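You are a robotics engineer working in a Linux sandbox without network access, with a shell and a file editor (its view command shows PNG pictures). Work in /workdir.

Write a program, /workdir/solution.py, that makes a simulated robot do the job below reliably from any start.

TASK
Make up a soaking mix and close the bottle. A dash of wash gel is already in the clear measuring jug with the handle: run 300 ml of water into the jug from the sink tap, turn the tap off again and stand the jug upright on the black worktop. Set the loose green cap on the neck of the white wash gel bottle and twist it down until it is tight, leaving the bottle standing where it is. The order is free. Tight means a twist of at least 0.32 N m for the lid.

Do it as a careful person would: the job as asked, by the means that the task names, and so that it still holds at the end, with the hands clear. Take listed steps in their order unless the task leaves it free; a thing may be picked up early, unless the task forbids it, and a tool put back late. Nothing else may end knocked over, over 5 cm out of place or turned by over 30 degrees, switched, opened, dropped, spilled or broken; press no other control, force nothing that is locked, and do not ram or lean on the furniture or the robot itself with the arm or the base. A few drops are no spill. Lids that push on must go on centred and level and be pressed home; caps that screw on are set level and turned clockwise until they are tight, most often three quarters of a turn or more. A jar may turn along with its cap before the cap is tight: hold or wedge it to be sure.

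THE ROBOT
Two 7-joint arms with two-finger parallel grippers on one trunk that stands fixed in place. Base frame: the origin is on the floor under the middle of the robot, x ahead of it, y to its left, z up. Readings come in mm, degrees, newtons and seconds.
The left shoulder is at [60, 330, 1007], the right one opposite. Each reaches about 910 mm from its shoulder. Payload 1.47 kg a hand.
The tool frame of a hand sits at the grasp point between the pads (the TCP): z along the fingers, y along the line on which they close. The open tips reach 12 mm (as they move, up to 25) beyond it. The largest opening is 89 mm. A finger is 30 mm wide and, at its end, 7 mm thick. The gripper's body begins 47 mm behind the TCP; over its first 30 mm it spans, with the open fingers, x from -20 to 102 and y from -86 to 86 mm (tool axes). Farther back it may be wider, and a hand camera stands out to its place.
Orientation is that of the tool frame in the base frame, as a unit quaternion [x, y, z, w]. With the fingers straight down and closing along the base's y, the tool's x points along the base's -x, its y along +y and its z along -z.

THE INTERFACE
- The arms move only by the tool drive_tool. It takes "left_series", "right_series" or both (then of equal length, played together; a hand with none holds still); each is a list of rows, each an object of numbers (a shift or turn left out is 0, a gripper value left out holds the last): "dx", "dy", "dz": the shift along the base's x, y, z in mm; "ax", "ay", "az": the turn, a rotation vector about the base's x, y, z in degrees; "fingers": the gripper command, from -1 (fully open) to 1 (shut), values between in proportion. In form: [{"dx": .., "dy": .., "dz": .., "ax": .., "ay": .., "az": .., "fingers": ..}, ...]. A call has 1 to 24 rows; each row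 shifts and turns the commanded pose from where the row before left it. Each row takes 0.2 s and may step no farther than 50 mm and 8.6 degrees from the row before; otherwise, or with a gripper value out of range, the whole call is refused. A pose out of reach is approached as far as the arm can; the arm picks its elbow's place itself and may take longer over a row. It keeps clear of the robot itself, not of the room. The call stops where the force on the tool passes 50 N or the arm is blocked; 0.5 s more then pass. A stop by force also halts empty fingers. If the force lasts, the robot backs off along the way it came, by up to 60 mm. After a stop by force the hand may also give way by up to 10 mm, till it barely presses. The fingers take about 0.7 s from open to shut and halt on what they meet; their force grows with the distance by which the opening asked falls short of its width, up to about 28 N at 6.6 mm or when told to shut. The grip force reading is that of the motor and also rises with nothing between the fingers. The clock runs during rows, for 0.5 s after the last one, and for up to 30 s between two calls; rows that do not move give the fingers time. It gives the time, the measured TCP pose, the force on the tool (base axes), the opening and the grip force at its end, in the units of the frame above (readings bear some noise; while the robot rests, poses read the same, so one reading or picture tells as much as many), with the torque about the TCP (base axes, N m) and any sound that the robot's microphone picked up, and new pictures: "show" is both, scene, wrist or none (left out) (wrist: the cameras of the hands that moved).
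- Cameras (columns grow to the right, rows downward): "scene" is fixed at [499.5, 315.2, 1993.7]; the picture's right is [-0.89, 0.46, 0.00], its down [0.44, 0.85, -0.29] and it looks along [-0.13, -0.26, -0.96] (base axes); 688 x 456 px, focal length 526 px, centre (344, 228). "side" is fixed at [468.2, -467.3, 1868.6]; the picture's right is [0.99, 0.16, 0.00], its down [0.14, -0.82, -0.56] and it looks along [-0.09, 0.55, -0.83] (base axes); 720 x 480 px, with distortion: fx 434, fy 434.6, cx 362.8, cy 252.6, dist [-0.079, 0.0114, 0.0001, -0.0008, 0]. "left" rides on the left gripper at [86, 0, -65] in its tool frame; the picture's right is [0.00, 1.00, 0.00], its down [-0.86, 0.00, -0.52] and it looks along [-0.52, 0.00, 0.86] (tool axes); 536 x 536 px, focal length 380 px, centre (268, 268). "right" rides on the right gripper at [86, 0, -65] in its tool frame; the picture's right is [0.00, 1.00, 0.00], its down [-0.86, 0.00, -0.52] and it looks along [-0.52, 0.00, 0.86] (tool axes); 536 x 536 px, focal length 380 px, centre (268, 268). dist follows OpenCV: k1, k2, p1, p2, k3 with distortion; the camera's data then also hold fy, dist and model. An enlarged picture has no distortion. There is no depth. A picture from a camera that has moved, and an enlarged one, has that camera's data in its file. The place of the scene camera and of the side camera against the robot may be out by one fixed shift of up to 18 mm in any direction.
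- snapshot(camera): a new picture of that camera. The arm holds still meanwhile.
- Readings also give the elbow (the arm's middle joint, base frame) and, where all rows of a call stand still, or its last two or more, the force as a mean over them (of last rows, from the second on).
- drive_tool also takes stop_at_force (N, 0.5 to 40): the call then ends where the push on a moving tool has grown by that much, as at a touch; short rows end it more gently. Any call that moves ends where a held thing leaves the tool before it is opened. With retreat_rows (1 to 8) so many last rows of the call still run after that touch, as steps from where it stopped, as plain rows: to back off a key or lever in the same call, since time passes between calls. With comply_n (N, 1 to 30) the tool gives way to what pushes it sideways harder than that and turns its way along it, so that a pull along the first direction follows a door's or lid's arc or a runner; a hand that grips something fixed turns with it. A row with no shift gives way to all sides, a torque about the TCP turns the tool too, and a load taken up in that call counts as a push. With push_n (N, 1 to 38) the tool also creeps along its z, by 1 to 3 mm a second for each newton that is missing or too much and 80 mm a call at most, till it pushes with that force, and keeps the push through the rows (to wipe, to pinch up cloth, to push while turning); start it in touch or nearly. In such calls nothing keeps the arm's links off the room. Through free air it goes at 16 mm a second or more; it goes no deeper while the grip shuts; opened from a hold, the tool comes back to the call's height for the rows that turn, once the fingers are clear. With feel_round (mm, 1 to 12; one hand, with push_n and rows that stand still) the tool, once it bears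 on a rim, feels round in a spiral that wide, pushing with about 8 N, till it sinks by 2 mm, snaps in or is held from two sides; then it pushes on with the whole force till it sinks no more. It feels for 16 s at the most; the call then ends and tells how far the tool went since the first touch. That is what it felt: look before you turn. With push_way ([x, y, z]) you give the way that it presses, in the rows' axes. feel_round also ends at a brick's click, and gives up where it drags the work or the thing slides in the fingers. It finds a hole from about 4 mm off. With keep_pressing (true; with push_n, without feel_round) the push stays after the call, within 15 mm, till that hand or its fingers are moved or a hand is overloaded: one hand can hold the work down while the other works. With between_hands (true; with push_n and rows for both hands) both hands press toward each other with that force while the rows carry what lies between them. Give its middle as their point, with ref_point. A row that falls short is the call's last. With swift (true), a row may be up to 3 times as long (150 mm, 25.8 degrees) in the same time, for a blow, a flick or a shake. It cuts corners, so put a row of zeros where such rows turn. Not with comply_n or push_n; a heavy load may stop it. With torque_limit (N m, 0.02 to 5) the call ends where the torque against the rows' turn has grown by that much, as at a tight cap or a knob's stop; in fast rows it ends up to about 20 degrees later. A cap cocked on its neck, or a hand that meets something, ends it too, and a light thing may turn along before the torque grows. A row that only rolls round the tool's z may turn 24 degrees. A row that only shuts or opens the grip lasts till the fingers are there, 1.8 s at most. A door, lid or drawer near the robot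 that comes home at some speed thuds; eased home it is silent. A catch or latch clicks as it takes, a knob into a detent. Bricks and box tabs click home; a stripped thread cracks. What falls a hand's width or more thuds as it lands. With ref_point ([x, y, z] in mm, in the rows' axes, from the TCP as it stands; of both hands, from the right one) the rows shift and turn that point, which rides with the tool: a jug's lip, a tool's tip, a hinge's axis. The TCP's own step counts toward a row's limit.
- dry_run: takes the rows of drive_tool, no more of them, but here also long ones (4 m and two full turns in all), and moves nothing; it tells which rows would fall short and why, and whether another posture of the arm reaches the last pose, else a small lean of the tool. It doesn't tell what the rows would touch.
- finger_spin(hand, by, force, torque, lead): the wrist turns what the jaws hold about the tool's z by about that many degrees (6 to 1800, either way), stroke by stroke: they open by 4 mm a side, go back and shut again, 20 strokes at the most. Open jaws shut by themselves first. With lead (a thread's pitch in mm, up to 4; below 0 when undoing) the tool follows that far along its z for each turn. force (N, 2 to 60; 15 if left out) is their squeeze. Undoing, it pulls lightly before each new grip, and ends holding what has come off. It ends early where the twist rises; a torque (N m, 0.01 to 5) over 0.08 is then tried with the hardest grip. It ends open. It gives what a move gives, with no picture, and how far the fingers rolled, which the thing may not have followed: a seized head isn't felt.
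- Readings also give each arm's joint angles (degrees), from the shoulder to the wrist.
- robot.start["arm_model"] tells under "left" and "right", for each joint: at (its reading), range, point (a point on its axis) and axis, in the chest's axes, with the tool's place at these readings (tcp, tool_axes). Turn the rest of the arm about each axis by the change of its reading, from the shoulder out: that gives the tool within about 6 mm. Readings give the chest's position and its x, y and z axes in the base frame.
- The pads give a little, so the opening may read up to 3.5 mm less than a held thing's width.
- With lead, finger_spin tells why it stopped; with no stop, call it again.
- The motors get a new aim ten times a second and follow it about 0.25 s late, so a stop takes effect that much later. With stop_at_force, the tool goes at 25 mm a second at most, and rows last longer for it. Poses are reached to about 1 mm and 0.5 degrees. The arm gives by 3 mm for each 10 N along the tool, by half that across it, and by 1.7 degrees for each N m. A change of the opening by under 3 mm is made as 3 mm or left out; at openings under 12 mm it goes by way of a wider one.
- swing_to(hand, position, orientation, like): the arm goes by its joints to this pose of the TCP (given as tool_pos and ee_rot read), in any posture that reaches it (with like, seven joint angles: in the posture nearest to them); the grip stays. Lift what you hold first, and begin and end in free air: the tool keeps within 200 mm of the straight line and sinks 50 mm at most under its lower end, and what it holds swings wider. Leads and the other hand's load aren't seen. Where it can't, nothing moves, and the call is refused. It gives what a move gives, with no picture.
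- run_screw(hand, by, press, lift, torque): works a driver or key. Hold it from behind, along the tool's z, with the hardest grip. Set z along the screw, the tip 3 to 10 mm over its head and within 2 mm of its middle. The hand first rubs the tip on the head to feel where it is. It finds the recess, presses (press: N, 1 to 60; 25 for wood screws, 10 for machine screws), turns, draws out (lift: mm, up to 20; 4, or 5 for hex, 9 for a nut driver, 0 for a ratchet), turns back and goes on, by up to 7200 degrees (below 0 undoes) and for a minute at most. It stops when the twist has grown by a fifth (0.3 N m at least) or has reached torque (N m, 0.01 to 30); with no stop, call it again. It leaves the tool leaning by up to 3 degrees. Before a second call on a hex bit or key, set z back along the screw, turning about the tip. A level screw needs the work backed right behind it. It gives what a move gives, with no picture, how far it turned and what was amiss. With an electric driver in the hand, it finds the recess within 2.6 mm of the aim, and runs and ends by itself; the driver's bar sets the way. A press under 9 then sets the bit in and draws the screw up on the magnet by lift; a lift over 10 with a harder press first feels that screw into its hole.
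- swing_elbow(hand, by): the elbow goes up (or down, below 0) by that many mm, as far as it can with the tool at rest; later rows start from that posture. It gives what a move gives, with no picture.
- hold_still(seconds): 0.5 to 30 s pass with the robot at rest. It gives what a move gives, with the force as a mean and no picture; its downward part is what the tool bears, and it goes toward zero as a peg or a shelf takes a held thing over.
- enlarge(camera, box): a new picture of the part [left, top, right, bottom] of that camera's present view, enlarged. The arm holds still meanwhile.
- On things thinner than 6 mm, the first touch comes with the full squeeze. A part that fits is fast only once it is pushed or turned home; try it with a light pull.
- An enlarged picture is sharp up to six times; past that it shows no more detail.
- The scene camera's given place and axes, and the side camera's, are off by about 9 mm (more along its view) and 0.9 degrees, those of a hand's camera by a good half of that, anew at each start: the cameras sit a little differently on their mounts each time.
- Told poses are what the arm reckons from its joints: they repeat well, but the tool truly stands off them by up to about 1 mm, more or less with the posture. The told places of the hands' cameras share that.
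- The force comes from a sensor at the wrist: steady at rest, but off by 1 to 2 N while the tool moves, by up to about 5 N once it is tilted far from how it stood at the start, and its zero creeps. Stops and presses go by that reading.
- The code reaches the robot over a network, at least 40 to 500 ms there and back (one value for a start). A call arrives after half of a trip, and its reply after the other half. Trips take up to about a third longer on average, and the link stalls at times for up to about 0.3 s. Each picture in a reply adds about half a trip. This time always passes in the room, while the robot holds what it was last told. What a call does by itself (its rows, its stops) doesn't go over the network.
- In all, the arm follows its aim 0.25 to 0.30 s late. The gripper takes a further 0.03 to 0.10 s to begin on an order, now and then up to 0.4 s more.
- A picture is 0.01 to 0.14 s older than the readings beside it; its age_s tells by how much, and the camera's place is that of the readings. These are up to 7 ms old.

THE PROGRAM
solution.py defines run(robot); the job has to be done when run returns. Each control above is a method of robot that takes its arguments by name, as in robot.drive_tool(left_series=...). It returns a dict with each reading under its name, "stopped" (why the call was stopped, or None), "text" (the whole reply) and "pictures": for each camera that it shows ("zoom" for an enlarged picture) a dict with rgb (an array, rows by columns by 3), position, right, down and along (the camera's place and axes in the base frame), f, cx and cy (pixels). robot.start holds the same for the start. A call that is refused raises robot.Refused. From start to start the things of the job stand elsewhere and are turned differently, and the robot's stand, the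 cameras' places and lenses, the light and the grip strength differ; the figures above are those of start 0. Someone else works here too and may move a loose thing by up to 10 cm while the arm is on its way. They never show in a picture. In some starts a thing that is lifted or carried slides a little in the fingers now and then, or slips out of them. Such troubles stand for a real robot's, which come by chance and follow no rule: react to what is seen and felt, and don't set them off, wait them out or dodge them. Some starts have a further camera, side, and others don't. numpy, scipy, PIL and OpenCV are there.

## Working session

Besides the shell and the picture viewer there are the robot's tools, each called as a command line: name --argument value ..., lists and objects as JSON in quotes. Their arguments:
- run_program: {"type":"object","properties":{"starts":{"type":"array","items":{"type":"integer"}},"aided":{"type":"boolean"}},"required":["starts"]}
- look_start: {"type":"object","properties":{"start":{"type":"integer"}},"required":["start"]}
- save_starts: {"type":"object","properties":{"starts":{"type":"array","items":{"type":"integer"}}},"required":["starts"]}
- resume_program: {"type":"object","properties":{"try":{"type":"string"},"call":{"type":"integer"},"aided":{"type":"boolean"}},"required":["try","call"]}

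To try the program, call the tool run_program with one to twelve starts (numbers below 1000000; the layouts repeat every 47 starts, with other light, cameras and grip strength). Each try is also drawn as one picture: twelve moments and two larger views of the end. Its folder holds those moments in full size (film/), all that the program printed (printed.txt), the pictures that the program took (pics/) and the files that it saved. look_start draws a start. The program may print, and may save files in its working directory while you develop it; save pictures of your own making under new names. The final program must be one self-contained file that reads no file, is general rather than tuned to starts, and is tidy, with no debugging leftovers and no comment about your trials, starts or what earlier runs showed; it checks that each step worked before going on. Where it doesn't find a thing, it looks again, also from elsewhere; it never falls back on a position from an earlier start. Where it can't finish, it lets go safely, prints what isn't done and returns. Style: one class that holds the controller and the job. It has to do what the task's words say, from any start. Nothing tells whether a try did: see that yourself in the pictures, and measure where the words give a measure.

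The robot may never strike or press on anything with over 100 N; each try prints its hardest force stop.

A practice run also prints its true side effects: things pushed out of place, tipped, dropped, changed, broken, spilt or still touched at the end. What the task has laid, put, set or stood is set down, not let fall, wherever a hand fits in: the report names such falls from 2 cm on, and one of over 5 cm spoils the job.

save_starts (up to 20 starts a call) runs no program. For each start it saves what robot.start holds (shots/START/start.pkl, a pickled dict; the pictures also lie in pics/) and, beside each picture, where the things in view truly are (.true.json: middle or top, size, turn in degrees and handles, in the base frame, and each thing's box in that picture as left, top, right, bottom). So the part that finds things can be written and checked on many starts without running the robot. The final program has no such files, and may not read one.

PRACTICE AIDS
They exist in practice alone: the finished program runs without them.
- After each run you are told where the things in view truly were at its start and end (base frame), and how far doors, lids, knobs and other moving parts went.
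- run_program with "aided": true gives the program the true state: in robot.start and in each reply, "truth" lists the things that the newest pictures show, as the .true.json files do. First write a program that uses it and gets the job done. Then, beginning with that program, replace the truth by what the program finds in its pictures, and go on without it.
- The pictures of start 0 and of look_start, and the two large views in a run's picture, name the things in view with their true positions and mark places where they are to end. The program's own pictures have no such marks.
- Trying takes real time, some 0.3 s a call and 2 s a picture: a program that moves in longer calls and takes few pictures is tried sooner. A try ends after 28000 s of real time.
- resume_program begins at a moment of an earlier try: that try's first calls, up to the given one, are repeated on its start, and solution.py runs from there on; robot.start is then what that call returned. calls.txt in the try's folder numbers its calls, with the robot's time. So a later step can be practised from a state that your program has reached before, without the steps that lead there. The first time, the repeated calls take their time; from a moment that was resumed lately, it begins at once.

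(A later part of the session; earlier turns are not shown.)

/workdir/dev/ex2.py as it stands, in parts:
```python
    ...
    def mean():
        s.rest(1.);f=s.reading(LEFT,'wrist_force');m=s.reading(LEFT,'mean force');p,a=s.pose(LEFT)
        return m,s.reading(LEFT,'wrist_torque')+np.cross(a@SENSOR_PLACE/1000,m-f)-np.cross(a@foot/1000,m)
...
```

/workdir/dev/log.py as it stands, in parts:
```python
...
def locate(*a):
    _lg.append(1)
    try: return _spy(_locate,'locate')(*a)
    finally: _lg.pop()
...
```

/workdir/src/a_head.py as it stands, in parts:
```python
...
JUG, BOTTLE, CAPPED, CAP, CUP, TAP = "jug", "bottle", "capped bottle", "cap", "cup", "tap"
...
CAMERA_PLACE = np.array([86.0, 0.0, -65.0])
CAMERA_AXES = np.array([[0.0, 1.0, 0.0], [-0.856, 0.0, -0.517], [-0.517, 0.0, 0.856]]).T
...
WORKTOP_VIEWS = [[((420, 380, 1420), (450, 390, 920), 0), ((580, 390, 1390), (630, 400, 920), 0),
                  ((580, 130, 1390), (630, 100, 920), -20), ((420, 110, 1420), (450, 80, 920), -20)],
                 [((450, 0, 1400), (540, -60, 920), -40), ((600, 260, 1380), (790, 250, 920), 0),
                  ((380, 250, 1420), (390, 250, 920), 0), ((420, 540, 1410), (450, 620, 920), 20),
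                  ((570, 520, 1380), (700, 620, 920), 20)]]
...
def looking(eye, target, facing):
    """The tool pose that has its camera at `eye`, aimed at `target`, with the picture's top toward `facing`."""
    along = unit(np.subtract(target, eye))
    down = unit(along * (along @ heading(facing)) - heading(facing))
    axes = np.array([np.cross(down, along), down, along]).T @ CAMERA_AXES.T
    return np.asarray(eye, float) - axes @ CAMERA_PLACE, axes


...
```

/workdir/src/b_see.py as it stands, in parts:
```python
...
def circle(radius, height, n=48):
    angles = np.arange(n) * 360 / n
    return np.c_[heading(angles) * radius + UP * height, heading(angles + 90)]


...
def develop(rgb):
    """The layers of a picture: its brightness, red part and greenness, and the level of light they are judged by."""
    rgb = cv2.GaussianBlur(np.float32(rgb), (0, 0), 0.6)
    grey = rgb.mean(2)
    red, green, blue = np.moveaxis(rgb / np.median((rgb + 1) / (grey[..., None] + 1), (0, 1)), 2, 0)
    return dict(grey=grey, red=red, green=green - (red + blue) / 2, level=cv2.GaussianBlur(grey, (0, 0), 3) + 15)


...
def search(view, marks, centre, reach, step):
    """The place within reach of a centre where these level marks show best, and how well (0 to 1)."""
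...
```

View /workdir/runs/039_start42/film.png

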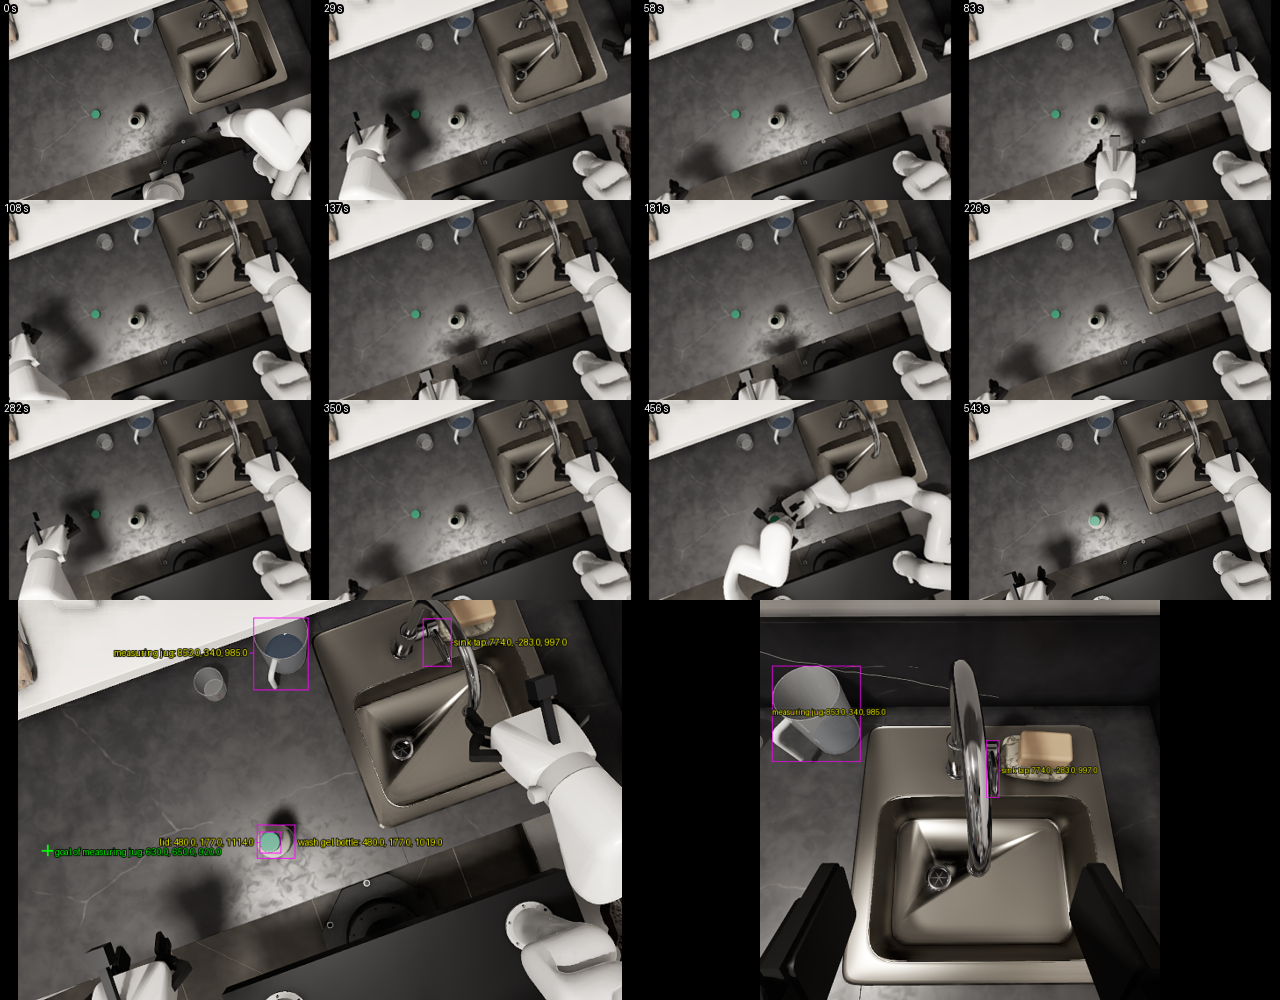

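```bash
cd /workdir; ls dev; cat runs/039_start42/pics/020_left.json; cat > /tmp/m42.py <<'E'
import cv2,numpy as np
ids=['020','024','028','031','035','039','043','047','050']
ims=[cv2.imread(f'runs/039_start42/pics/{i}_left.png') for i in ids]
for im,i in zip(ims,ids): cv2.putText(im,i,(5,20),0,0.7,(0,255,255),2)
m=np.vstack([np.hstack(ims[k:k+3]) for k in (0,3,6)])
cv2.imwrite('pics/m42.png',m)
E
python3 /tmp/m42.py; cat dev/fake.py
```

```text
aid.py
cap_only.py
data.py
ex.py
ex1.py
ex2.py
ex3.py
ex4.py
fake.py
kin.py
lg.sh
log.py
palm_check.py
peek.py
rel.py
u.py
water_only.py
{"position": [420.9, 380.6, 1419.9], "right": [0.0006, -0.9998, -0.0186], "down": [-0.9981, 0.0006, -0.0619], "along": [0.0619, 0.0187, -0.9979], "f": 380.3, "cx": 268.0, "cy": 268.0, "age_s": 0.08}import time,os,sys,pickle,glob,io,contextlib
exec(''.join(open(f).read() for f in sorted(glob.glob('/workdir/src/[a-z]_*.py'))))
class R:
    class Refused(Exception): pass
class Fake(SoakingMix):
    def __init__(s,true,start):
        r=R();r.start=pickle.load(open(f'/workdir/shots/{start}/start.pkl','rb'));r.start.pop('pictures');r.start['stopped']=None
        super().__init__(r);s.true=true;s.notes=[];s.on=False;s.dist=0;s.minroom=99
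    def rest(s,*a): pass
    def drive(s,hand,rows,ref_point=None,**o):
        (p,a),q=s.posture(hand);ref=np.zeros(3) if ref_point is None else np.array(ref_point)@a
        for r in rows:
            if 'fingers' in r: s.state[hand+'_finger_gap']=(1-r['fingers'])*OPEN/2;continue
            assert np.linalg.norm([r['dx'],r['dy'],r['dz']])<50 and np.linalg.norm([r['ax'],r['ay'],r['az']])<8.6,r
            c=p+a@ref+[r['dx'],r['dy'],r['dz']];a=turn([r['ax'],r['ay'],r['az']])@a;p1=c-a@ref
            if s.held and s.held[0]==JUG and hand==LEFT: s.dist+=np.linalg.norm(p1-p)
            p=p1;q1=s.inverse(hand,(p,a),q,LEAST_BEND)
            if q1 is None: s.notes.append('IK!'+sys._getframe(2).f_code.co_name+'/'+sys._getframe(3).f_code.co_name)
            else: q=q1
        s.state.update({hand+'_tool_pos':p,hand+'_ee_rot':Rotation.from_matrix(a).as_quat(),hand+'_joint angles':q})
        return 'touch' if o.get('stop_at_force')==3.0 and sys._getframe(3).f_code.co_name=='set_down' else None
    def find_sink(s):
        for v in SINK_VIEWS[0]: s.travel(RIGHT,looking(*v),DETOURS[1:]+DETOURS[:1])
        s.places[TAP]=s.true[TAP].copy()
    def survey(s,*n):
        for v in WORKTOP_VIEWS[0]: s.travel(LEFT,looking(*v),DETOURS[1:]+DETOURS[:1])
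        if len(s.places)==1: s.places={k:v.copy() for k,v in s.true.items()}
    def confirm(s,*a): pass
    def jug_slide(s): return 0
    def cap_in_hand(s,v): return (s.held_pose(WORKTOP)[0]-s.pose(LEFT)[0])@s.pose(LEFT)[1]
    def grasp(s,hand,w,a,b): s.state[hand+'_finger_gap']=(a+b)/2
    def run_water(s): s.water=300
    def turn_cap_over(s,t):
        super().turn_cap_over(t);s.notes.append('flipped')
    def feel_for_neck(s,on,f):
        if os.environ.get('FLIP') and 'flipped' not in s.notes:
            s.move(LEFT,on);return 0
        s.move(LEFT,shifted(on,-CAP_OVERLAP*UP));return CAP_OVERLAP
    def run_cap_down(s,facing,tilt,stroke,*a):
        s.grip_cap(facing,tilt);s.swivel(LEFT,s.neck(),-UP*stroke,4.5);s.notes.append(f'turn t{tilt} s{stroke}');return True
    def wrench(s): return np.zeros(3),0
    def tighten_gripped(s,*a):
        super().tighten_gripped(*a);s.notes.append('held');return .5
    def palm_stroke(s,stroke):
        s.swivel(LEFT,s.neck(),-UP*stroke,4.5);s.notes.append(f'palm t{np.degrees(np.arccos(-s.pose(LEFT)[1][2,2])):.0f} s{stroke} R{np.linalg.norm(s.neck(86)-s.shoulder(RIGHT)):.0f}');return .5
    def plan_cap(s):
        r=super().plan_cap();s.notes.append(f'cap t{r[1]}');return r
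    def plan_jug(s):
        r=super().plan_jug();s.notes.append(f'jug t{r[2]}');return r
    def attempt(s,step,attempts=2): return super().attempt(step,2)
def layout(seed):
    g=np.random.default_rng(seed)
    tap=np.array([g.choice([740,790,840]),g.choice([-276,-226,-176]),0.])
    while True:
        t={TAP:tap,CAP:tap+(-220,576,0),JUG:tap+(g.uniform(-400,-10),g.uniform(245,450),g.uniform(-180,180)),
           BOTTLE:tap+(g.uniform(-410,-60),g.uniform(275,710),0),CUP:tap+(g.uniform(-250,80),g.uniform(300,560),0)}
        d=lambda a,b:np.linalg.norm((t[a]-t[b])[:2])
        h=t[JUG][:2]+heading(t[JUG][2])[:2]*85
        if d(JUG,BOTTLE)>125 and d(JUG,CAP)>110 and d(JUG,CUP)>115 and d(BOTTLE,CAP)>80 and d(CUP,CAP)>80 and d(CUP,BOTTLE)>95 and all(np.linalg.norm(h-t[k][:2])>60 for k in(BOTTLE,CAP,CUP)): return t
if os.environ.get('FLIP'): HANDOVER,HANDOVER_ROLLS=eval(os.environ['FLIP']);HANDOVER=np.array(HANDOVER,float)
def one(seed):
    t=layout(seed);s=Fake(t,seed%20);b=io.StringIO();t0=time.process_time()
    with contextlib.redirect_stdout(b): s.run()
    msg=[l for l in b.getvalue().splitlines() if not l.startswith('Water') and 'over the neck' not in l]
    return seed,{k[:3]:np.rint(v).astype(int).tolist()[:2+(k==JUG)] for k,v in t.items()},list(dict.fromkeys(s.notes)),list(dict.fromkeys(msg)),round(s.dist),round(time.process_time()-t0,1)
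if __name__=='__main__':
    from multiprocessing import Pool
    with Pool(2) as p: res=p.map(one,range(int(sys.argv[1]),int(sys.argv[2])),1)
    pickle.dump(res,open('/tmp/fake.pkl','wb'))
    import collections,re
    print(collections.Counter(re.sub(r' R\d+','',n) for r in res for n in r[2]).most_common())
    print('dist',np.percentile([r[4] for r in res],[10,50,90,100]),'cpu',np.percentile([r[5] for r in res],[50,90,100]))
    for r in res:
        if r[3] or any('IK' in n for n in r[2]): print(*r)
```

View /workdir/pics/m42.png

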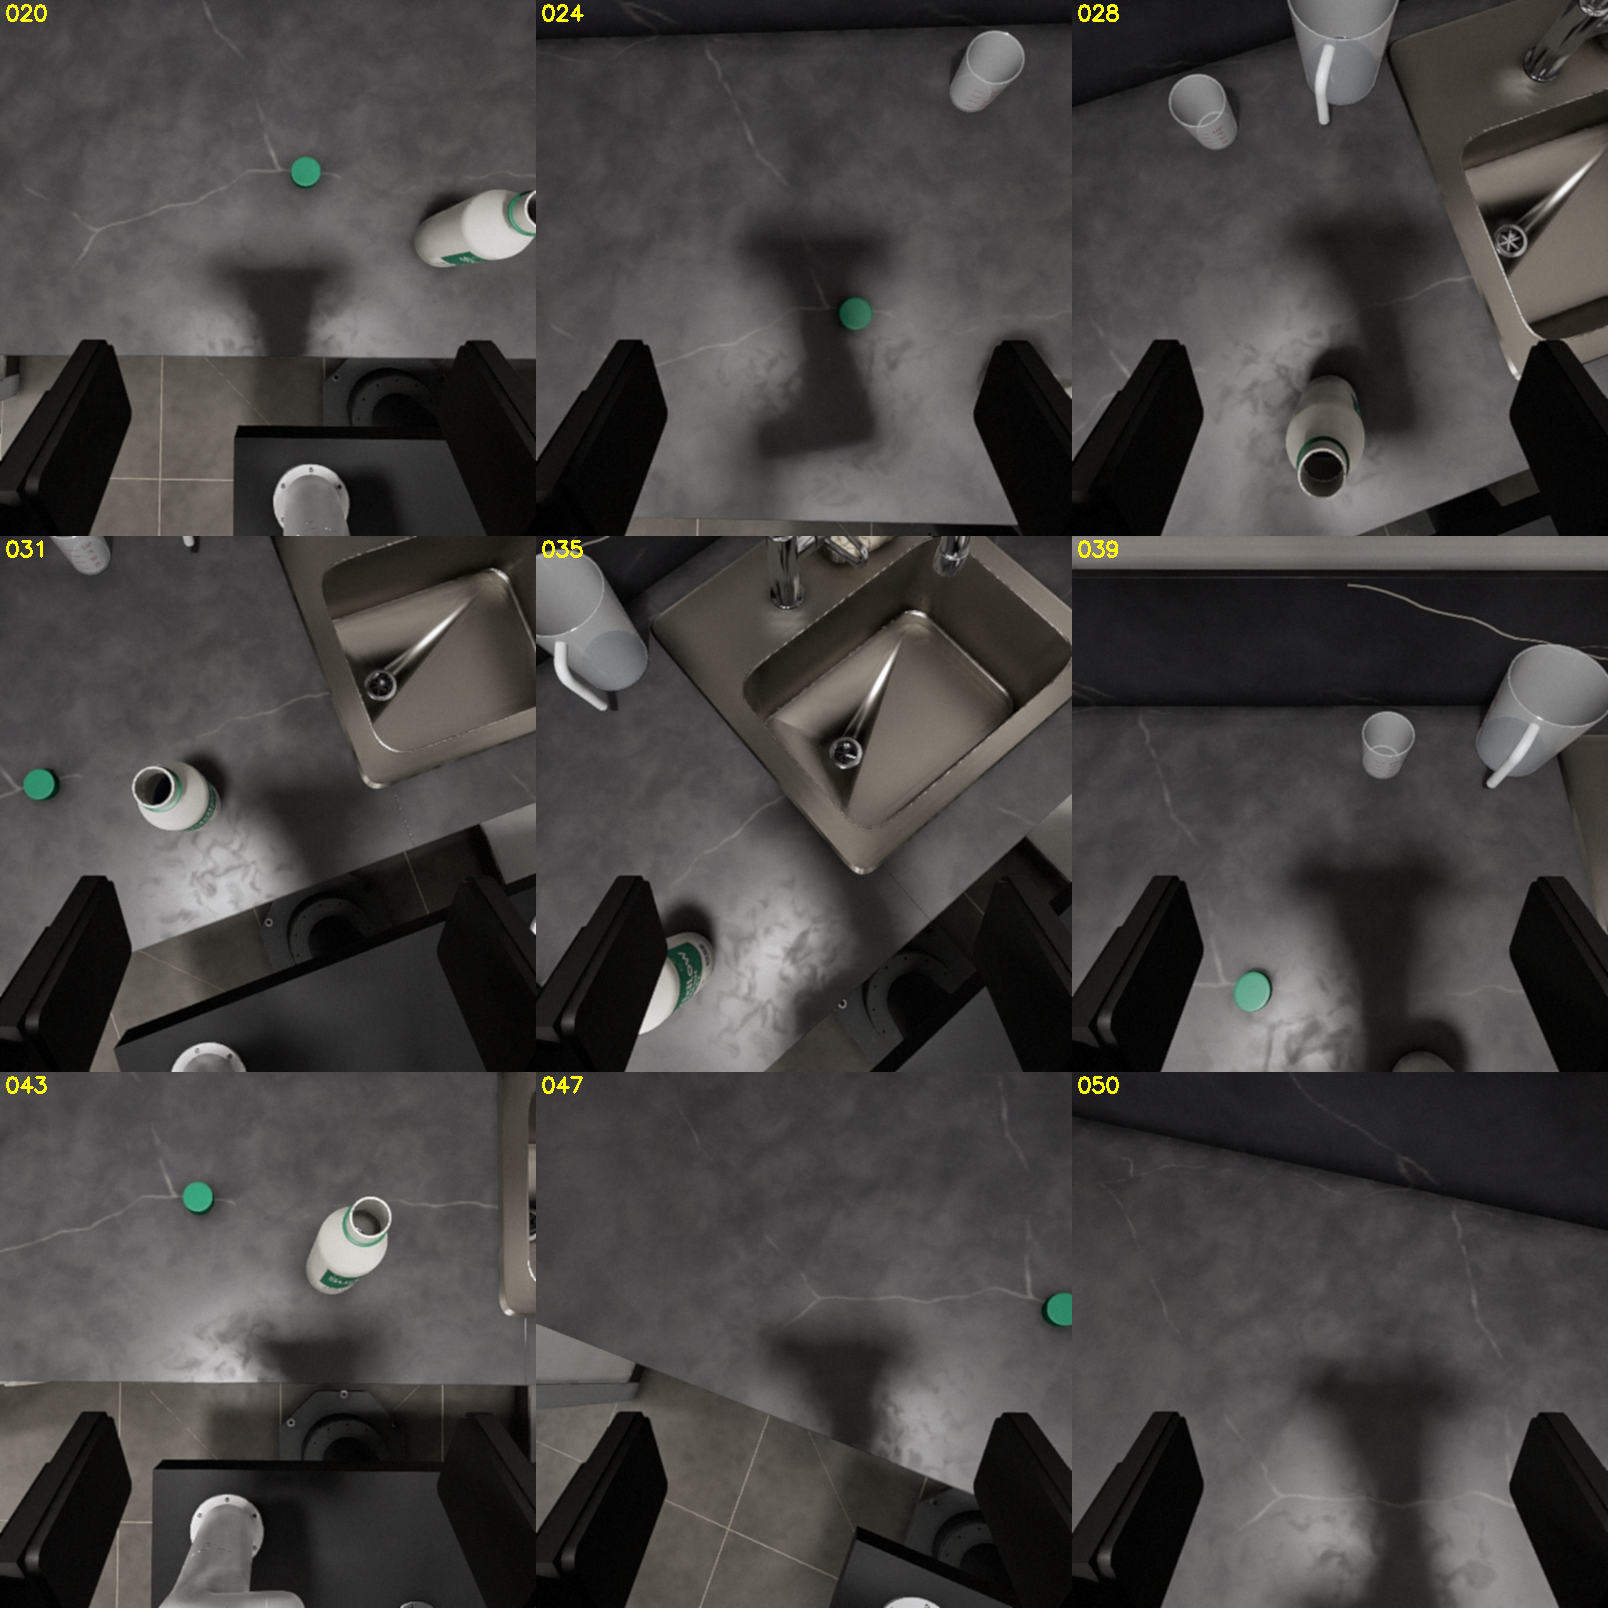

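```bash
cd /workdir; cat dev/rel.py | head -40; ls shots | tr '\n' ' '; cat > dev/cover.py <<'E'
import glob,sys
exec(''.join(open(f).read() for f in sorted(glob.glob('/workdir/src/[a-z]_*.py'))))
def visible(vp,pts,top):
    p,a=looking(*vp);eye=p+a@CAMERA_PLACE;ax=a@CAMERA_AXES
    c=(pts-eye)@ax;u=c[...,0]/c[...,2]*380+268;v=c[...,1]/c[...,2]*380+268
    ins=(u>8)&(u<528)&(v>8)&(v<528)&(c[...,2]>0)
    fing=(v>335)&(np.abs(u-268)>130)
    drop=eye[2]-top;cen=eye-ax[:,2]*drop/ax[2,2]
    insearch=np.abs(pts.mean(-2)-cen)[...,:2].max(-1)<0.75*drop-4
    return (ins&~fing).mean(-1)*insearch
def maps(views):
    xs,ys=np.arange(300,931,10),np.arange(-60,801,10)
    g=np.stack(np.meshgrid(xs,ys,indexing='ij'),-1)
    out=[]
    for r,top in ((53,1050),(18,1118),(19,936),(30,990)):
        pts=np.concatenate([g,np.zeros(g.shape[:2]+(1,))],-1)[:,:,None]+circle(r,top,24)[:,:3]
        out.append([sum((visible(v,pts,top)>0.9).astype(int) for v in rnd) for rnd in views])
    return xs,ys,out
def draw(views,name):
    xs,ys,out=maps(views);ims=[]
    for nm,rs in zip(('jug','bottle','cap','cup'),out):
        im=np.zeros(rs[0].shape+(3,),np.uint8);im[:]=(0,0,200)
        for k,col in reversed(list(enumerate([(0,170,0),(0,200,200),(200,120,0)][:len(rs)]))): im[rs[k]>0]=col
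        im=cv2.resize(im[::-1,::-1],None,fx=8,fy=8,interpolation=0).copy()
        for x in range(300,931,100): r=int((930-x)*.8+4);im[r]=255;cv2.putText(im,str(x),(2,r-2),0,.4,(255,255,255))
        for y in range(0,801,100): c=int((800-y)*.8+4);im[:,c]=255;cv2.putText(im,str(y),(c+2,500),0,.4,(255,255,255))
        cv2.putText(im,nm,(300,20),0,.7,(0,0,0),2);ims.append(im)
    cv2.imwrite(name,np.vstack([np.hstack(ims[:2]),np.hstack(ims[2:])]))
if __name__=='__main__': draw(WORKTOP_VIEWS,'pics/cover_'+sys.argv[1]+'.png')
E
python3 dev/cover.py a
```

```text
import re,sys
# lines: run bottle0 bottle1 lid1
for l in sys.stdin:
    if not l.strip(): continue
    r,b0,b1,l1=l.split();t=open(f'/workdir/runs/{r}/log.txt').read()
    f0,tilt,f1=eval(re.findall(r'<< plan_cap (\(.*?\)) cpu',t.replace('np.float64',''))[-1])
    lid0=-90+f1-f0
    rel=((lid0-float(l1))-(float(b0)-float(b1)))%360
    tw=re.findall(r'<< (tighten_\w+) ([\d.]+)',t)
    print(r,'rel %.1f'%rel,'bottle turn %d'%(float(b1)-float(b0)),'tilt',tilt,[(a[8:],b[:4]) for a,b in tw],re.findall(r'<< plan_palm \([\d.-]+, (\d+, \d+)\)',t))
0 1 10 11 12 13 14 15 16 17 18 19 2 3 4 5 6 7 8 9 
```

View /workdir/pics/cover_a.png

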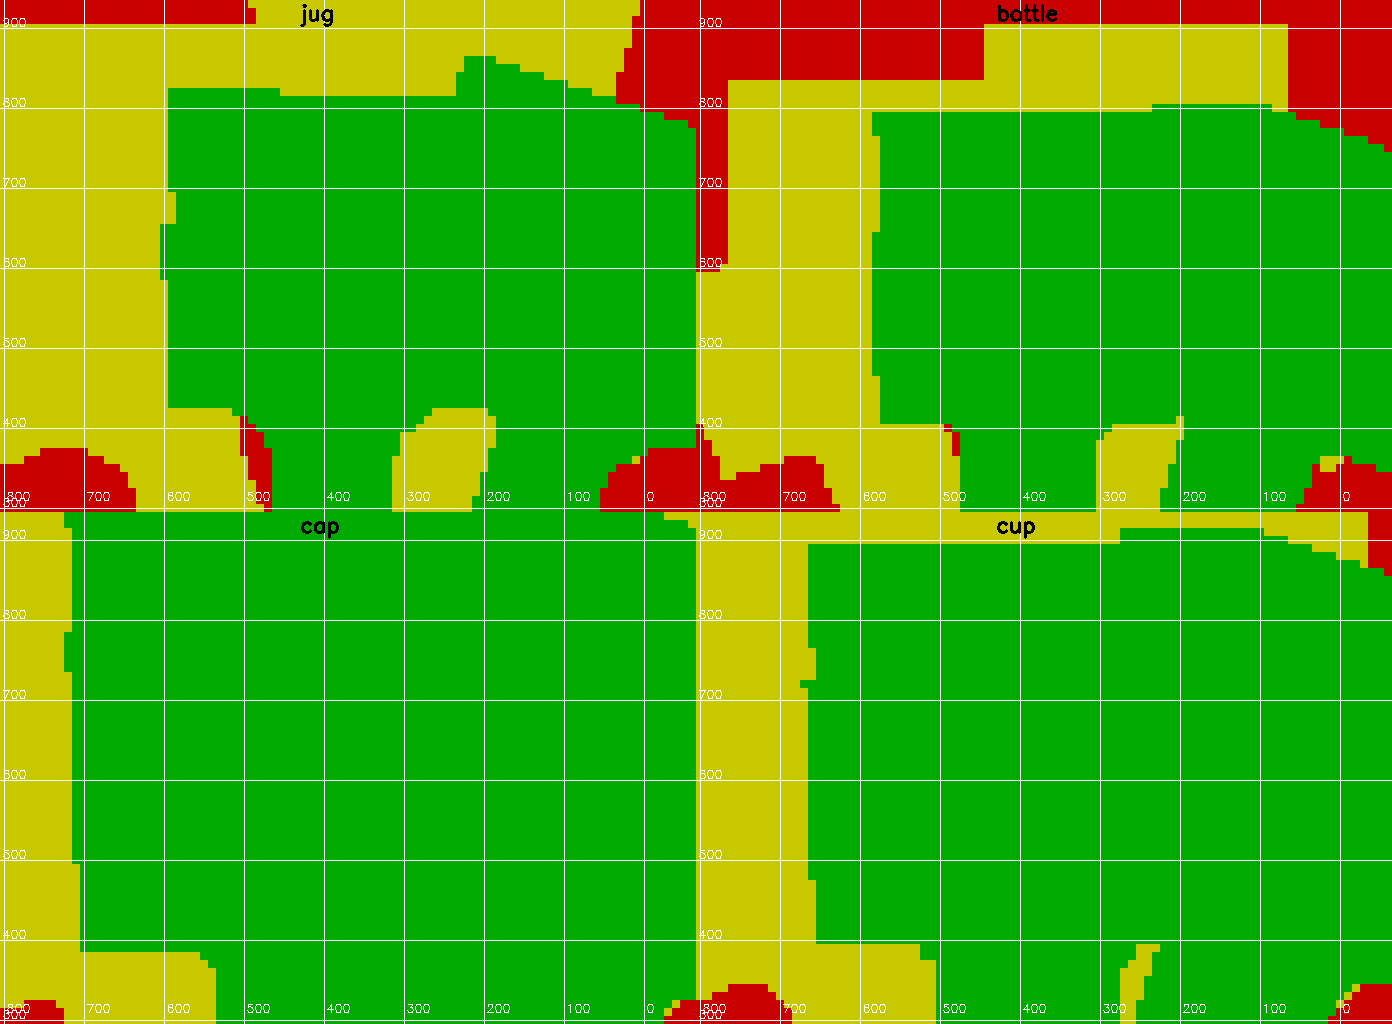

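```bash
cd /workdir; cat > /tmp/s42.py <<'E'
import glob,json
exec(''.join(open(f).read() for f in sorted(glob.glob('/workdir/src/[a-z]_*.py'))))
def load(p):
    j=json.load(open(p[:-4]+'.json'));rgb=cv2.imread(p)[...,::-1]
    return dict(j,rgb=rgb,**develop(rgb),eye=np.array(j['position']),axes=np.array([j['right'],j['down'],j['along']]).T)
for i in ('008_right','012_right'):
    v=load(f'runs/039_start42/pics/{i}.png');print(i,locate(v,TAP),locate(v,JUG,np.array([853,34,0.])))
for i in ('028','035','039'):
    v=load(f'runs/039_start42/pics/{i}_left.png');print(i,locate(v,JUG),locate(v,JUG,np.array([853,34,0.])),locate(v,CUP))
E
python3 /tmp/s42.py; ls runs | wc -l; ls runs/038_start22; grep -l . runs/*/printed.txt | wc -l; ls shots/0 shots/0/pics; cat shots/0/pics/000_scene.true.json | head -c 1500
```

```text
008_right (array([ 7.87091167e+02, -2.24733594e+02,  7.04206018e-02]), np.float32(0.7023687)) (array([863.42969355,  20.14178418,   0.        ]), np.float32(0.65615016))
012_right (array([ 7.87849017e+02, -2.24986159e+02,  1.68375234e-01]), np.float32(0.5284386)) (array([865.14005129,  19.5467945 ,   0.        ]), np.float32(0.62468773))
028 (array([551.23240898, -82.10190147,   0.        ]), np.float32(0.14952414)) (array([874.9305529 ,  13.80290131,   0.        ]), np.float32(0.32554498)) (array([850.85948326, 192.41738097,   0.        ]), np.float32(0.69555503))
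035 (array([ 711.28357297, -227.67935348,    0.        ]), np.float32(0.14951657)) (array([871.52944683,  14.38307416,   0.        ]), np.float32(0.27878988)) (array([475.89997454, 160.84553418,   0.        ]), np.float32(0.27338016))
039 (array([877.9412188 ,   9.19807998,   0.        ]), np.float32(0.47804442)) (array([877.99226692,   9.24481527,   0.        ]), np.float32(0.47789672)) (array([853.31052298, 190.88720788,   0.        ]), np.float32(0.6708867))
170
calls.txt
film
film.png
log.json
log.txt
pics
printed.txt
solution.py
137
shots/0:
pics
start.pkl

shots/0/pics:
000_left.json
000_left.png
000_left.true.json
000_right.json
000_right.png
000_right.true.json
000_scene.json
000_scene.png
000_scene.true.json
000_side.json
000_side.png
000_side.true.json
{"time_s": 0.0, "things": [{"name": "measuring jug", "centre": [523.0, 69.0, 985.0], "size": [151.0, 107.0, 130.0], "yaw": 83.0, "tilt": 0, "foot_top_z": [920.0, 1050.0], "box": [237, 237, 297, 318]}, {"name": "black worktop", "top": [580.0, 650.0, 920.0], "size": [1240.0, 540.0], "yaw": -90.0}, {"name": "wash gel bottle", "centre": [402.0, 340.0, 1019.0], "size": [66.0, 66.0, 198.0], "yaw": 64.0, "tilt": 0, "foot_top_z": [920.0, 1118.0], "box": [375, 359, 417, 398]}]}
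```

```bash
cd /workdir; cat dev/log.py; head -40 runs/038_start22/log.txt | cut -c1-260
```

```text
import json,time
class Logged(SoakingMix):
    def __init__(s,robot):
        super().__init__(robot);s.log=open('log.txt','w');s.pics=[];s.truth=[]
    def say(s,*a):
        print(*a,file=s.log,flush=True)
    def drive(s,hand,rows,**o):
        r=super().drive(hand,rows,**o);st=s.state
        s.say(f"{st['time']:6.1f} {hand[0]} n={len(rows)}",{k:v for k,v in o.items() if k not in('ref_point','push_way')} or '',rows[0] if 'fingers' in rows[0] else '',st[hand+'_tool_pos'],'F',st[hand+'_wrist_force'],'T',st[hand+'_wrist_torque'],'g',st[hand+'_finger_gap'],st[hand+'_grasp_force'],'q',np.round(st[hand+'_joint angles']).astype(int).tolist(),st.get('sound') or '',('STOP '+r) if r else '')
        return r
    def note_slide(s,r):
        s.say("   note_slide %.1f"%r);super().note_slide(r)
    def settle(s,hand,pose,w):
        super().settle(hand,pose,w);s.say('   settled',np.round(s.pose(hand)[0]-pose[0],2))
    def wrench(s):
        r=super().wrench();s.say('   wrench %.3f'%r[1],r[0]);return r
    def gauge(s,*a,**k):
        t=s.tare;r=super().gauge(*a,**k);s.say('   gauge %.1f gain %.1f'%(s.water,r),'tare %.1f bias %.1f'%(s.tare,s.level_bias),s.state.get('sound') or '');return r
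    def picture(s,hand):
        s.rest();r=s.robot.snapshot(camera=hand);s.truth=r.get('truth') or []
        s.pics.append(dict(tag='',hand=hand,pos=s.state[hand+'_tool_pos'],rot=s.state[hand+'_ee_rot'],gap=s.gap(hand),truth=s.truth,time=s.state['time']))
        json.dump(s.pics,open('log.json','w'))
        s.say('   PIC',len(s.pics)-1,[(t['name'][:12],t['centre'],t.get('yaw',t.get('now')),t.get('tilt')) for t in s.truth if any(n in t['name'] for n in ('lid','bottle','jug','tap'))])
        return r['pictures'][hand],s.pose(hand)
_lg=[]
def _spy(f,n):
    def g(*a,**k):
        r=f(*a,**k)
        if n=='locate':
            if r[1]>0.35 or len(a)>2: _lg[0].say('     locate',a[1],np.round(r[0],1),'%.2f'%r[1])
        elif not _lg[1:]: _lg[0].say('     align',np.round(r[0][0]-a[2][0],1),'%.2f'%r[1])
        return r
    return g
_locate,_align=locate,align
def locate(*a):
    _lg.append(1)
    try: return _spy(_locate,'locate')(*a)
    finally: _lg.pop()
align=_spy(_align,'align')
for _n in 'find_sink survey plan_jug plan_cap plan_stand plan_palm hold_bottle run_water set_down set_cap_on run_cap_down tighten_gripped tighten_pressed palm_stroke feel_for_neck plan_strokes take_cap turn_cap_over jug_slide cap_in_hand fill_jug close_bottle clear_hands'.split():
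    def _w(f,n):
        def g(s,*a,**k):
            s.say('>>',n);t0=time.process_time()
            try: r=f(s,*a,**k)
            except Exception as e:
                s.say('!!',n,repr(e));raise
            s.say('<<',n,{k:np.round(v,1).tolist() for k,v in s.places.items()} if n in('survey','find_sink') else str(r).replace('\n','')[:90],'cpu %.1f'%(time.process_time()-t0),'water %.1f'%s.water);return r
        g.__name__=n
        return g
    if hasattr(SoakingMix,_n): setattr(Logged,_n,_w(getattr(SoakingMix,_n),_n))
def run(robot):
    j=Logged(robot);_lg.append(j);j.run()
>> find_sink
   0.8 r n=1  {'fingers': -1.0} [308.0, -87.4, 1271.5] F [0.1, -0.1, 0.0] T [0.02, 0.01, 0.0] g 88.7 0.1 q [39, -12, 4, 77, 1, 115, -137]  
   PIC 0 []
   8.9 r n=27   [456.7, -254.1, 1322.9] F [0.4, 0.3, 0.0] T [0.01, 0.06, -0.02] g 88.7 0.1 q [-10, -38, 13, 111, 9, 61, 4]  
   PIC 1 []
  11.8 r n=5   [546.0, -377.6, 1315.9] F [0.0, -0.2, 0.2] T [0.04, 0.04, 0.01] g 88.7 0.1 q [2, -20, -15, 100, 29, 62, -29]  
   PIC 2 []
     align [-0.1 -2.5  0. ] 0.94
     locate tap [ 7.902e+02 -2.748e+02  2.000e-01] 0.77
     locate tap [ 790.4 -275.     0. ] 0.59
<< find_sink {'tap': [790.3, -274.9, 0.1]} cpu 0.3 water 0.0
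>> fill_jug
>> set_down
<< set_down None cpu 0.0 water 0.0
>> survey
  14.0 l n=1  {'fingers': -1.0} [336.2, 200.7, 1229.1] F [0.6, -0.5, 0.2] T [0.08, 0.1, -0.01] g 88.7 0.1 q [74, -30, -28, 96, -15, 111, -137]  
   PIC 3 []
  22.1 l n=27   [384.9, 381.6, 1318.0] F [1.2, 0.6, -1.5] T [-0.04, 0.02, -0.02] g 88.7 0.0 q [11, -42, -10, 106, -8, 81, 0]  
   PIC 4 []
  25.0 l n=5   [550.7, 392.4, 1287.4] F [0.7, 0.1, -1.1] T [-0.01, -0.01, 0.0] g 88.7 0.1 q [13, -18, -17, 97, -4, 64, -4]  
   PIC 5 []
  28.4 l n=8   [553.3, 137.1, 1286.2] F [1.2, 0.8, -0.9] T [-0.13, 0.06, -0.12] g 88.7 0.0 q [23, -12, -1, 93, 0, 60, 2]  
   PIC 6 []
  31.3 l n=5   [388.5, 117.8, 1317.0] F [1.8, 0.5, -1.2] T [-0.09, 0.14, -0.1] g 88.7 0.1 q [27, -32, 6, 102, -3, 75, 13]  
   PIC 7 []
     align [-0.   1.7  2.2] 0.97
     locate cap [573.2 299.9   0. ] 0.98
     locate cup [865.9 151.1   0. ] 0.78
     locate cap [571.1 300.8   0. ] 0.91
     locate bottle [744.2 357.7   0. ] 0.97
     locate capped bottle [740.  358.7   0. ] 0.51
     locate jug [516.8  44.6   0. ] 0.85
     locate cup [866.7 151.    0. ] 0.81
     locate jug [517.3  44.2   0. ] 0.93
     locate cap [572.9 301.5   0. ] 0.74
<< survey {'tap': [790.3, -274.9, 0.1], 'bottle': [744.2, 357.7, 0.0], 'cup': [866.7, 151.0, 0.0], 'jug': [517.3, 44.2, 126.0], 'cap': [573.2, 299.9, 0.0]} cpu 0.5 water 0.0
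  33.9 r n=1  {'fingers': -0.39639639639639634} [546.3, -377.9, 1315.1] F [0.0, 0.0, 0.1] T [0.02, 0.03, -0.02] g 62.1 0.1 q [1, -20, -15, 100, 29, 62, -29]  
  37.0 r n=12   [686.7, -386.5, 1038.6] F [0.7, -0.1, 0.3] T [-0.01, 0.1, 0.08] g 62.1 0.0 q [-5, 22, -22, 97, 77, 76, -40]  
  40.4 r n=14 {'stop_at_force': 6.0}  [721.3, -334.6, 1008.3] F [0.5, 0.0, -0.1] T [0.03, 0.05, 0.03] g 62.1 0.0 q [-1, 26, -19, 95, 81, 69, -40]  
   settled [-0.12 -0.57  0.3 ]
```

```bash
cd /workdir; cat > /tmp/wall.py <<'E'
exec(open('/tmp/s42.py').read().split("for i in")[0])
def hit(v,u,w,z=None,x=None):
    d=v['axes']@[(u-v['cx'])/v['f'],(w-v['cy'])/v['f'],1]
    t=(z-v['eye'][2])/d[2] if z is not None else (x-v['eye'][0])/d[0]
    return np.round(v['eye']+t*d,1)
v=load('runs/039_start42/pics/039_left.png')
g=v['grey']
for c in (150,250):
    print(c,np.round(g[20:50,c-5:c+5].mean(1)));print(np.round(g[160:180,c-5:c+5].mean(1)))
for w in (168,170,172): print(hit(v,200,w,z=920))
print([hit(v,200,w,x=930) for w in (0,34,38,42)])
v=load('runs/039_start42/pics/024_left.png');g=v['grey'];print(np.round(g[25:45,263:273].mean(1)))
print([hit(v,268,w,z=920) for w in (32,34,36)])
E
python3 /tmp/wall.py; ls runs/039_start42/film
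```

```text
150 [118. 115. 112. 110. 109. 105. 101.  97.  94.  92.  92.  91.  80.  51.
  22.  15.  16.  17.  18.  21.  30.  37.  31.  22.  20.  19.  19.  19.
  20.  20.]
[22. 20. 18. 17. 16. 15. 14. 12. 12. 14. 21. 29. 33. 35. 38. 41. 42. 43.
 45. 47.]
250 [110. 107. 104. 103. 102.  99.  95.  92.  88.  86.  85.  84.  75.  50.
  25.  16.  16.  18.  19.  21.  28.  34.  28.  22.  21.  22.  22.  22.
  22.  22.]
[20. 19. 17. 16. 15. 15. 14. 12. 12. 14. 20. 25. 30. 33. 36. 39. 41. 42.
 44. 48.]
[949.8 346.7 920. ]
[946.2 346.5 920. ]
[942.7 346.3 920. ]
[array([ 930. ,  308.5, 1170.9]), array([ 930. ,  312.9, 1141. ]), array([ 930. ,  313.5, 1137.1]), array([ 930. ,  314.1, 1133.1])]
[15. 14. 12. 11. 10. 15. 25. 34. 38. 40. 41. 42. 44. 46. 47. 47. 47. 50.
 53. 55.]
[array([946.8, 402.2, 920. ]), array([944. , 402.2, 920. ]), array([941.1, 402.2, 920. ])]
00_0s.png
01_29s.png
02_58s.png
03_83s.png
04_108s.png
05_137s.png
06_181s.png
07_226s.png
08_282s.png
09_350s.png
10_456s.png
11_543s.png
```

```bash
cd /workdir; cat > /tmp/rng.py <<'E'
import glob,re,numpy as np
seen={}
for f in sorted(glob.glob('runs/*/log.txt')):
    m=re.search(r'<< survey (\{.*?\})',open(f).read())
    st=int(re.search(r'start(\d+)',f).group(1))
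    if m:
        d=eval(m.group(1))
        if len(d)==5: seen[st%47]=d
print(len(seen))
for k in ('jug','bottle','cup','cap'):
    a=np.array([np.subtract(d[k],d['tap'])[:2] for d in seen.values()]);b=np.array([d[k][:2] for d in seen.values()])
    print(k,a.min(0),a.max(0),b.min(0),b.max(0))
for l,d in sorted(seen.items()): print(l,np.round(d['tap'][:2]),{k:np.round(np.subtract(d[k],d['tap'])[:2]).astype(int).tolist() for k in('jug','bottle','cup')})
E
python3 /tmp/rng.py; nproc
```

```text
31
jug [-397.5  252.1] [-56.6 474.3] [351.2 -22.4] [784.7 202. ]
bottle [-414.3  279.5] [-46.1 722.2] [331.2   4.2] [744.2 476.2]
cup [-182.   369.5] [ 96.2 615.2] [561.6 142.5] [899.5 340.8]
cap [-228.9  572.8] [-213.6  580.6] [516.6 297.3] [620.5 402.2]
0 [ 744. -228.] {'jug': [-224, 277], 'bottle': [-343, 568], 'cup': [-182, 428]}
1 [ 792. -224.] {'jug': [-233, 297], 'bottle': [-201, 700], 'cup': [42, 424]}
2 [ 791. -226.] {'jug': [-252, 342], 'bottle': [-214, 489], 'cup': [-42, 480]}
3 [ 738. -178.] {'jug': [-241, 279], 'bottle': [-114, 638], 'cup': [77, 429]}
4 [ 842. -276.] {'jug': [-278, 300], 'bottle': [-333, 572], 'cup': [-42, 610]}
5 [ 786. -278.] {'jug': [-302, 304], 'bottle': [-268, 445], 'cup': [-167, 428]}
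6 [ 791. -174.] {'jug': [-178, 298], 'bottle': [-91, 587], 'cup': [-40, 389]}
7 [ 741. -278.] {'jug': [-390, 379], 'bottle': [-306, 722], 'cup': [-42, 469]}
8 [ 789. -228.] {'jug': [-339, 281], 'bottle': [-211, 283], 'cup': [-105, 427]}
9 [ 791. -174.] {'jug': [-216, 256], 'bottle': [-346, 525], 'cup': [-92, 423]}
10 [ 790. -278.] {'jug': [-208, 264], 'bottle': [-245, 665], 'cup': [-125, 426]}
11 [ 746. -275.] {'jug': [-95, 275], 'bottle': [-414, 280], 'cup': [-135, 425]}
12 [ 788. -226.] {'jug': [-139, 309], 'bottle': [-116, 567], 'cup': [-88, 426]}
13 [ 790. -225.] {'jug': [-397, 271], 'bottle': [-317, 435], 'cup': [-173, 422]}
14 [ 741. -278.] {'jug': [-57, 264], 'bottle': [-134, 408], 'cup': [96, 428]}
15 [ 843. -277.] {'jug': [-58, 255], 'bottle': [-369, 489], 'cup': [19, 424]}
16 [ 744. -278.] {'jug': [-276, 474], 'bottle': [-144, 540], 'cup': [-155, 426]}
17 [ 791. -276.] {'jug': [-368, 267], 'bottle': [-328, 582], 'cup': [-77, 425]}
18 [ 791. -225.] {'jug': [-85, 263], 'bottle': [-75, 631], 'cup': [58, 424]}
19 [ 739. -277.] {'jug': [-333, 271], 'bottle': [-248, 422], 'cup': [-118, 427]}
20 [ 842. -227.] {'jug': [-282, 288], 'bottle': [-112, 500], 'cup': [-42, 370]}
21 [ 793. -178.] {'jug': [-252, 293], 'bottle': [-122, 362], 'cup': [92, 429]}
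22 [ 790. -275.] {'jug': [-273, 319], 'bottle': [-46, 633], 'cup': [76, 426]}
23 [ 741. -229.] {'jug': [-148, 395], 'bottle': [-324, 391], 'cup': [86, 427]}
24 [ 795. -224.] {'jug': [-163, 282], 'bottle': [-319, 411], 'cup': [-153, 423]}
25 [ 792. -228.] {'jug': [-267, 252], 'bottle': [-252, 417], 'cup': [-151, 427]}
26 [ 789. -226.] {'jug': [-133, 280], 'bottle': [-312, 299], 'cup': [-70, 427]}
27 [ 842. -274.] {'jug': [-188, 328], 'bottle': [-386, 472], 'cup': [-42, 615]}
28 [ 792. -229.] {'jug': [-352, 431], 'bottle': [-362, 587], 'cup': [-120, 428]}
29 [ 796. -227.] {'jug': [-357, 276], 'bottle': [-319, 621], 'cup': [-152, 427]}
30 [ 834. -226.] {'jug': [-158, 292], 'bottle': [-238, 447], 'cup': [66, 425]}
2
```

```bash
cd /workdir; cat > /tmp/opt.py <<'E'
import sys;sys.argv=['x','x']
exec(open('dev/cover.py').read().split("if __name__")[0])
R2=[((360,0,1420),(370,-30,920),-20),((600,70,1380),(840,-10,920),-20),((620,290,1380),(850,290,920),0),
    ((590,520,1380),(790,600,920),20),((380,560,1420),(400,610,920),20),((350,270,1420),(360,270,920),0)]
draw([WORKTOP_VIEWS[0],R2],'pics/cover_b.png')
draw([R2],'pics/cover_c.png')
E
python3 /tmp/opt.py
```

```text
(no output)
```

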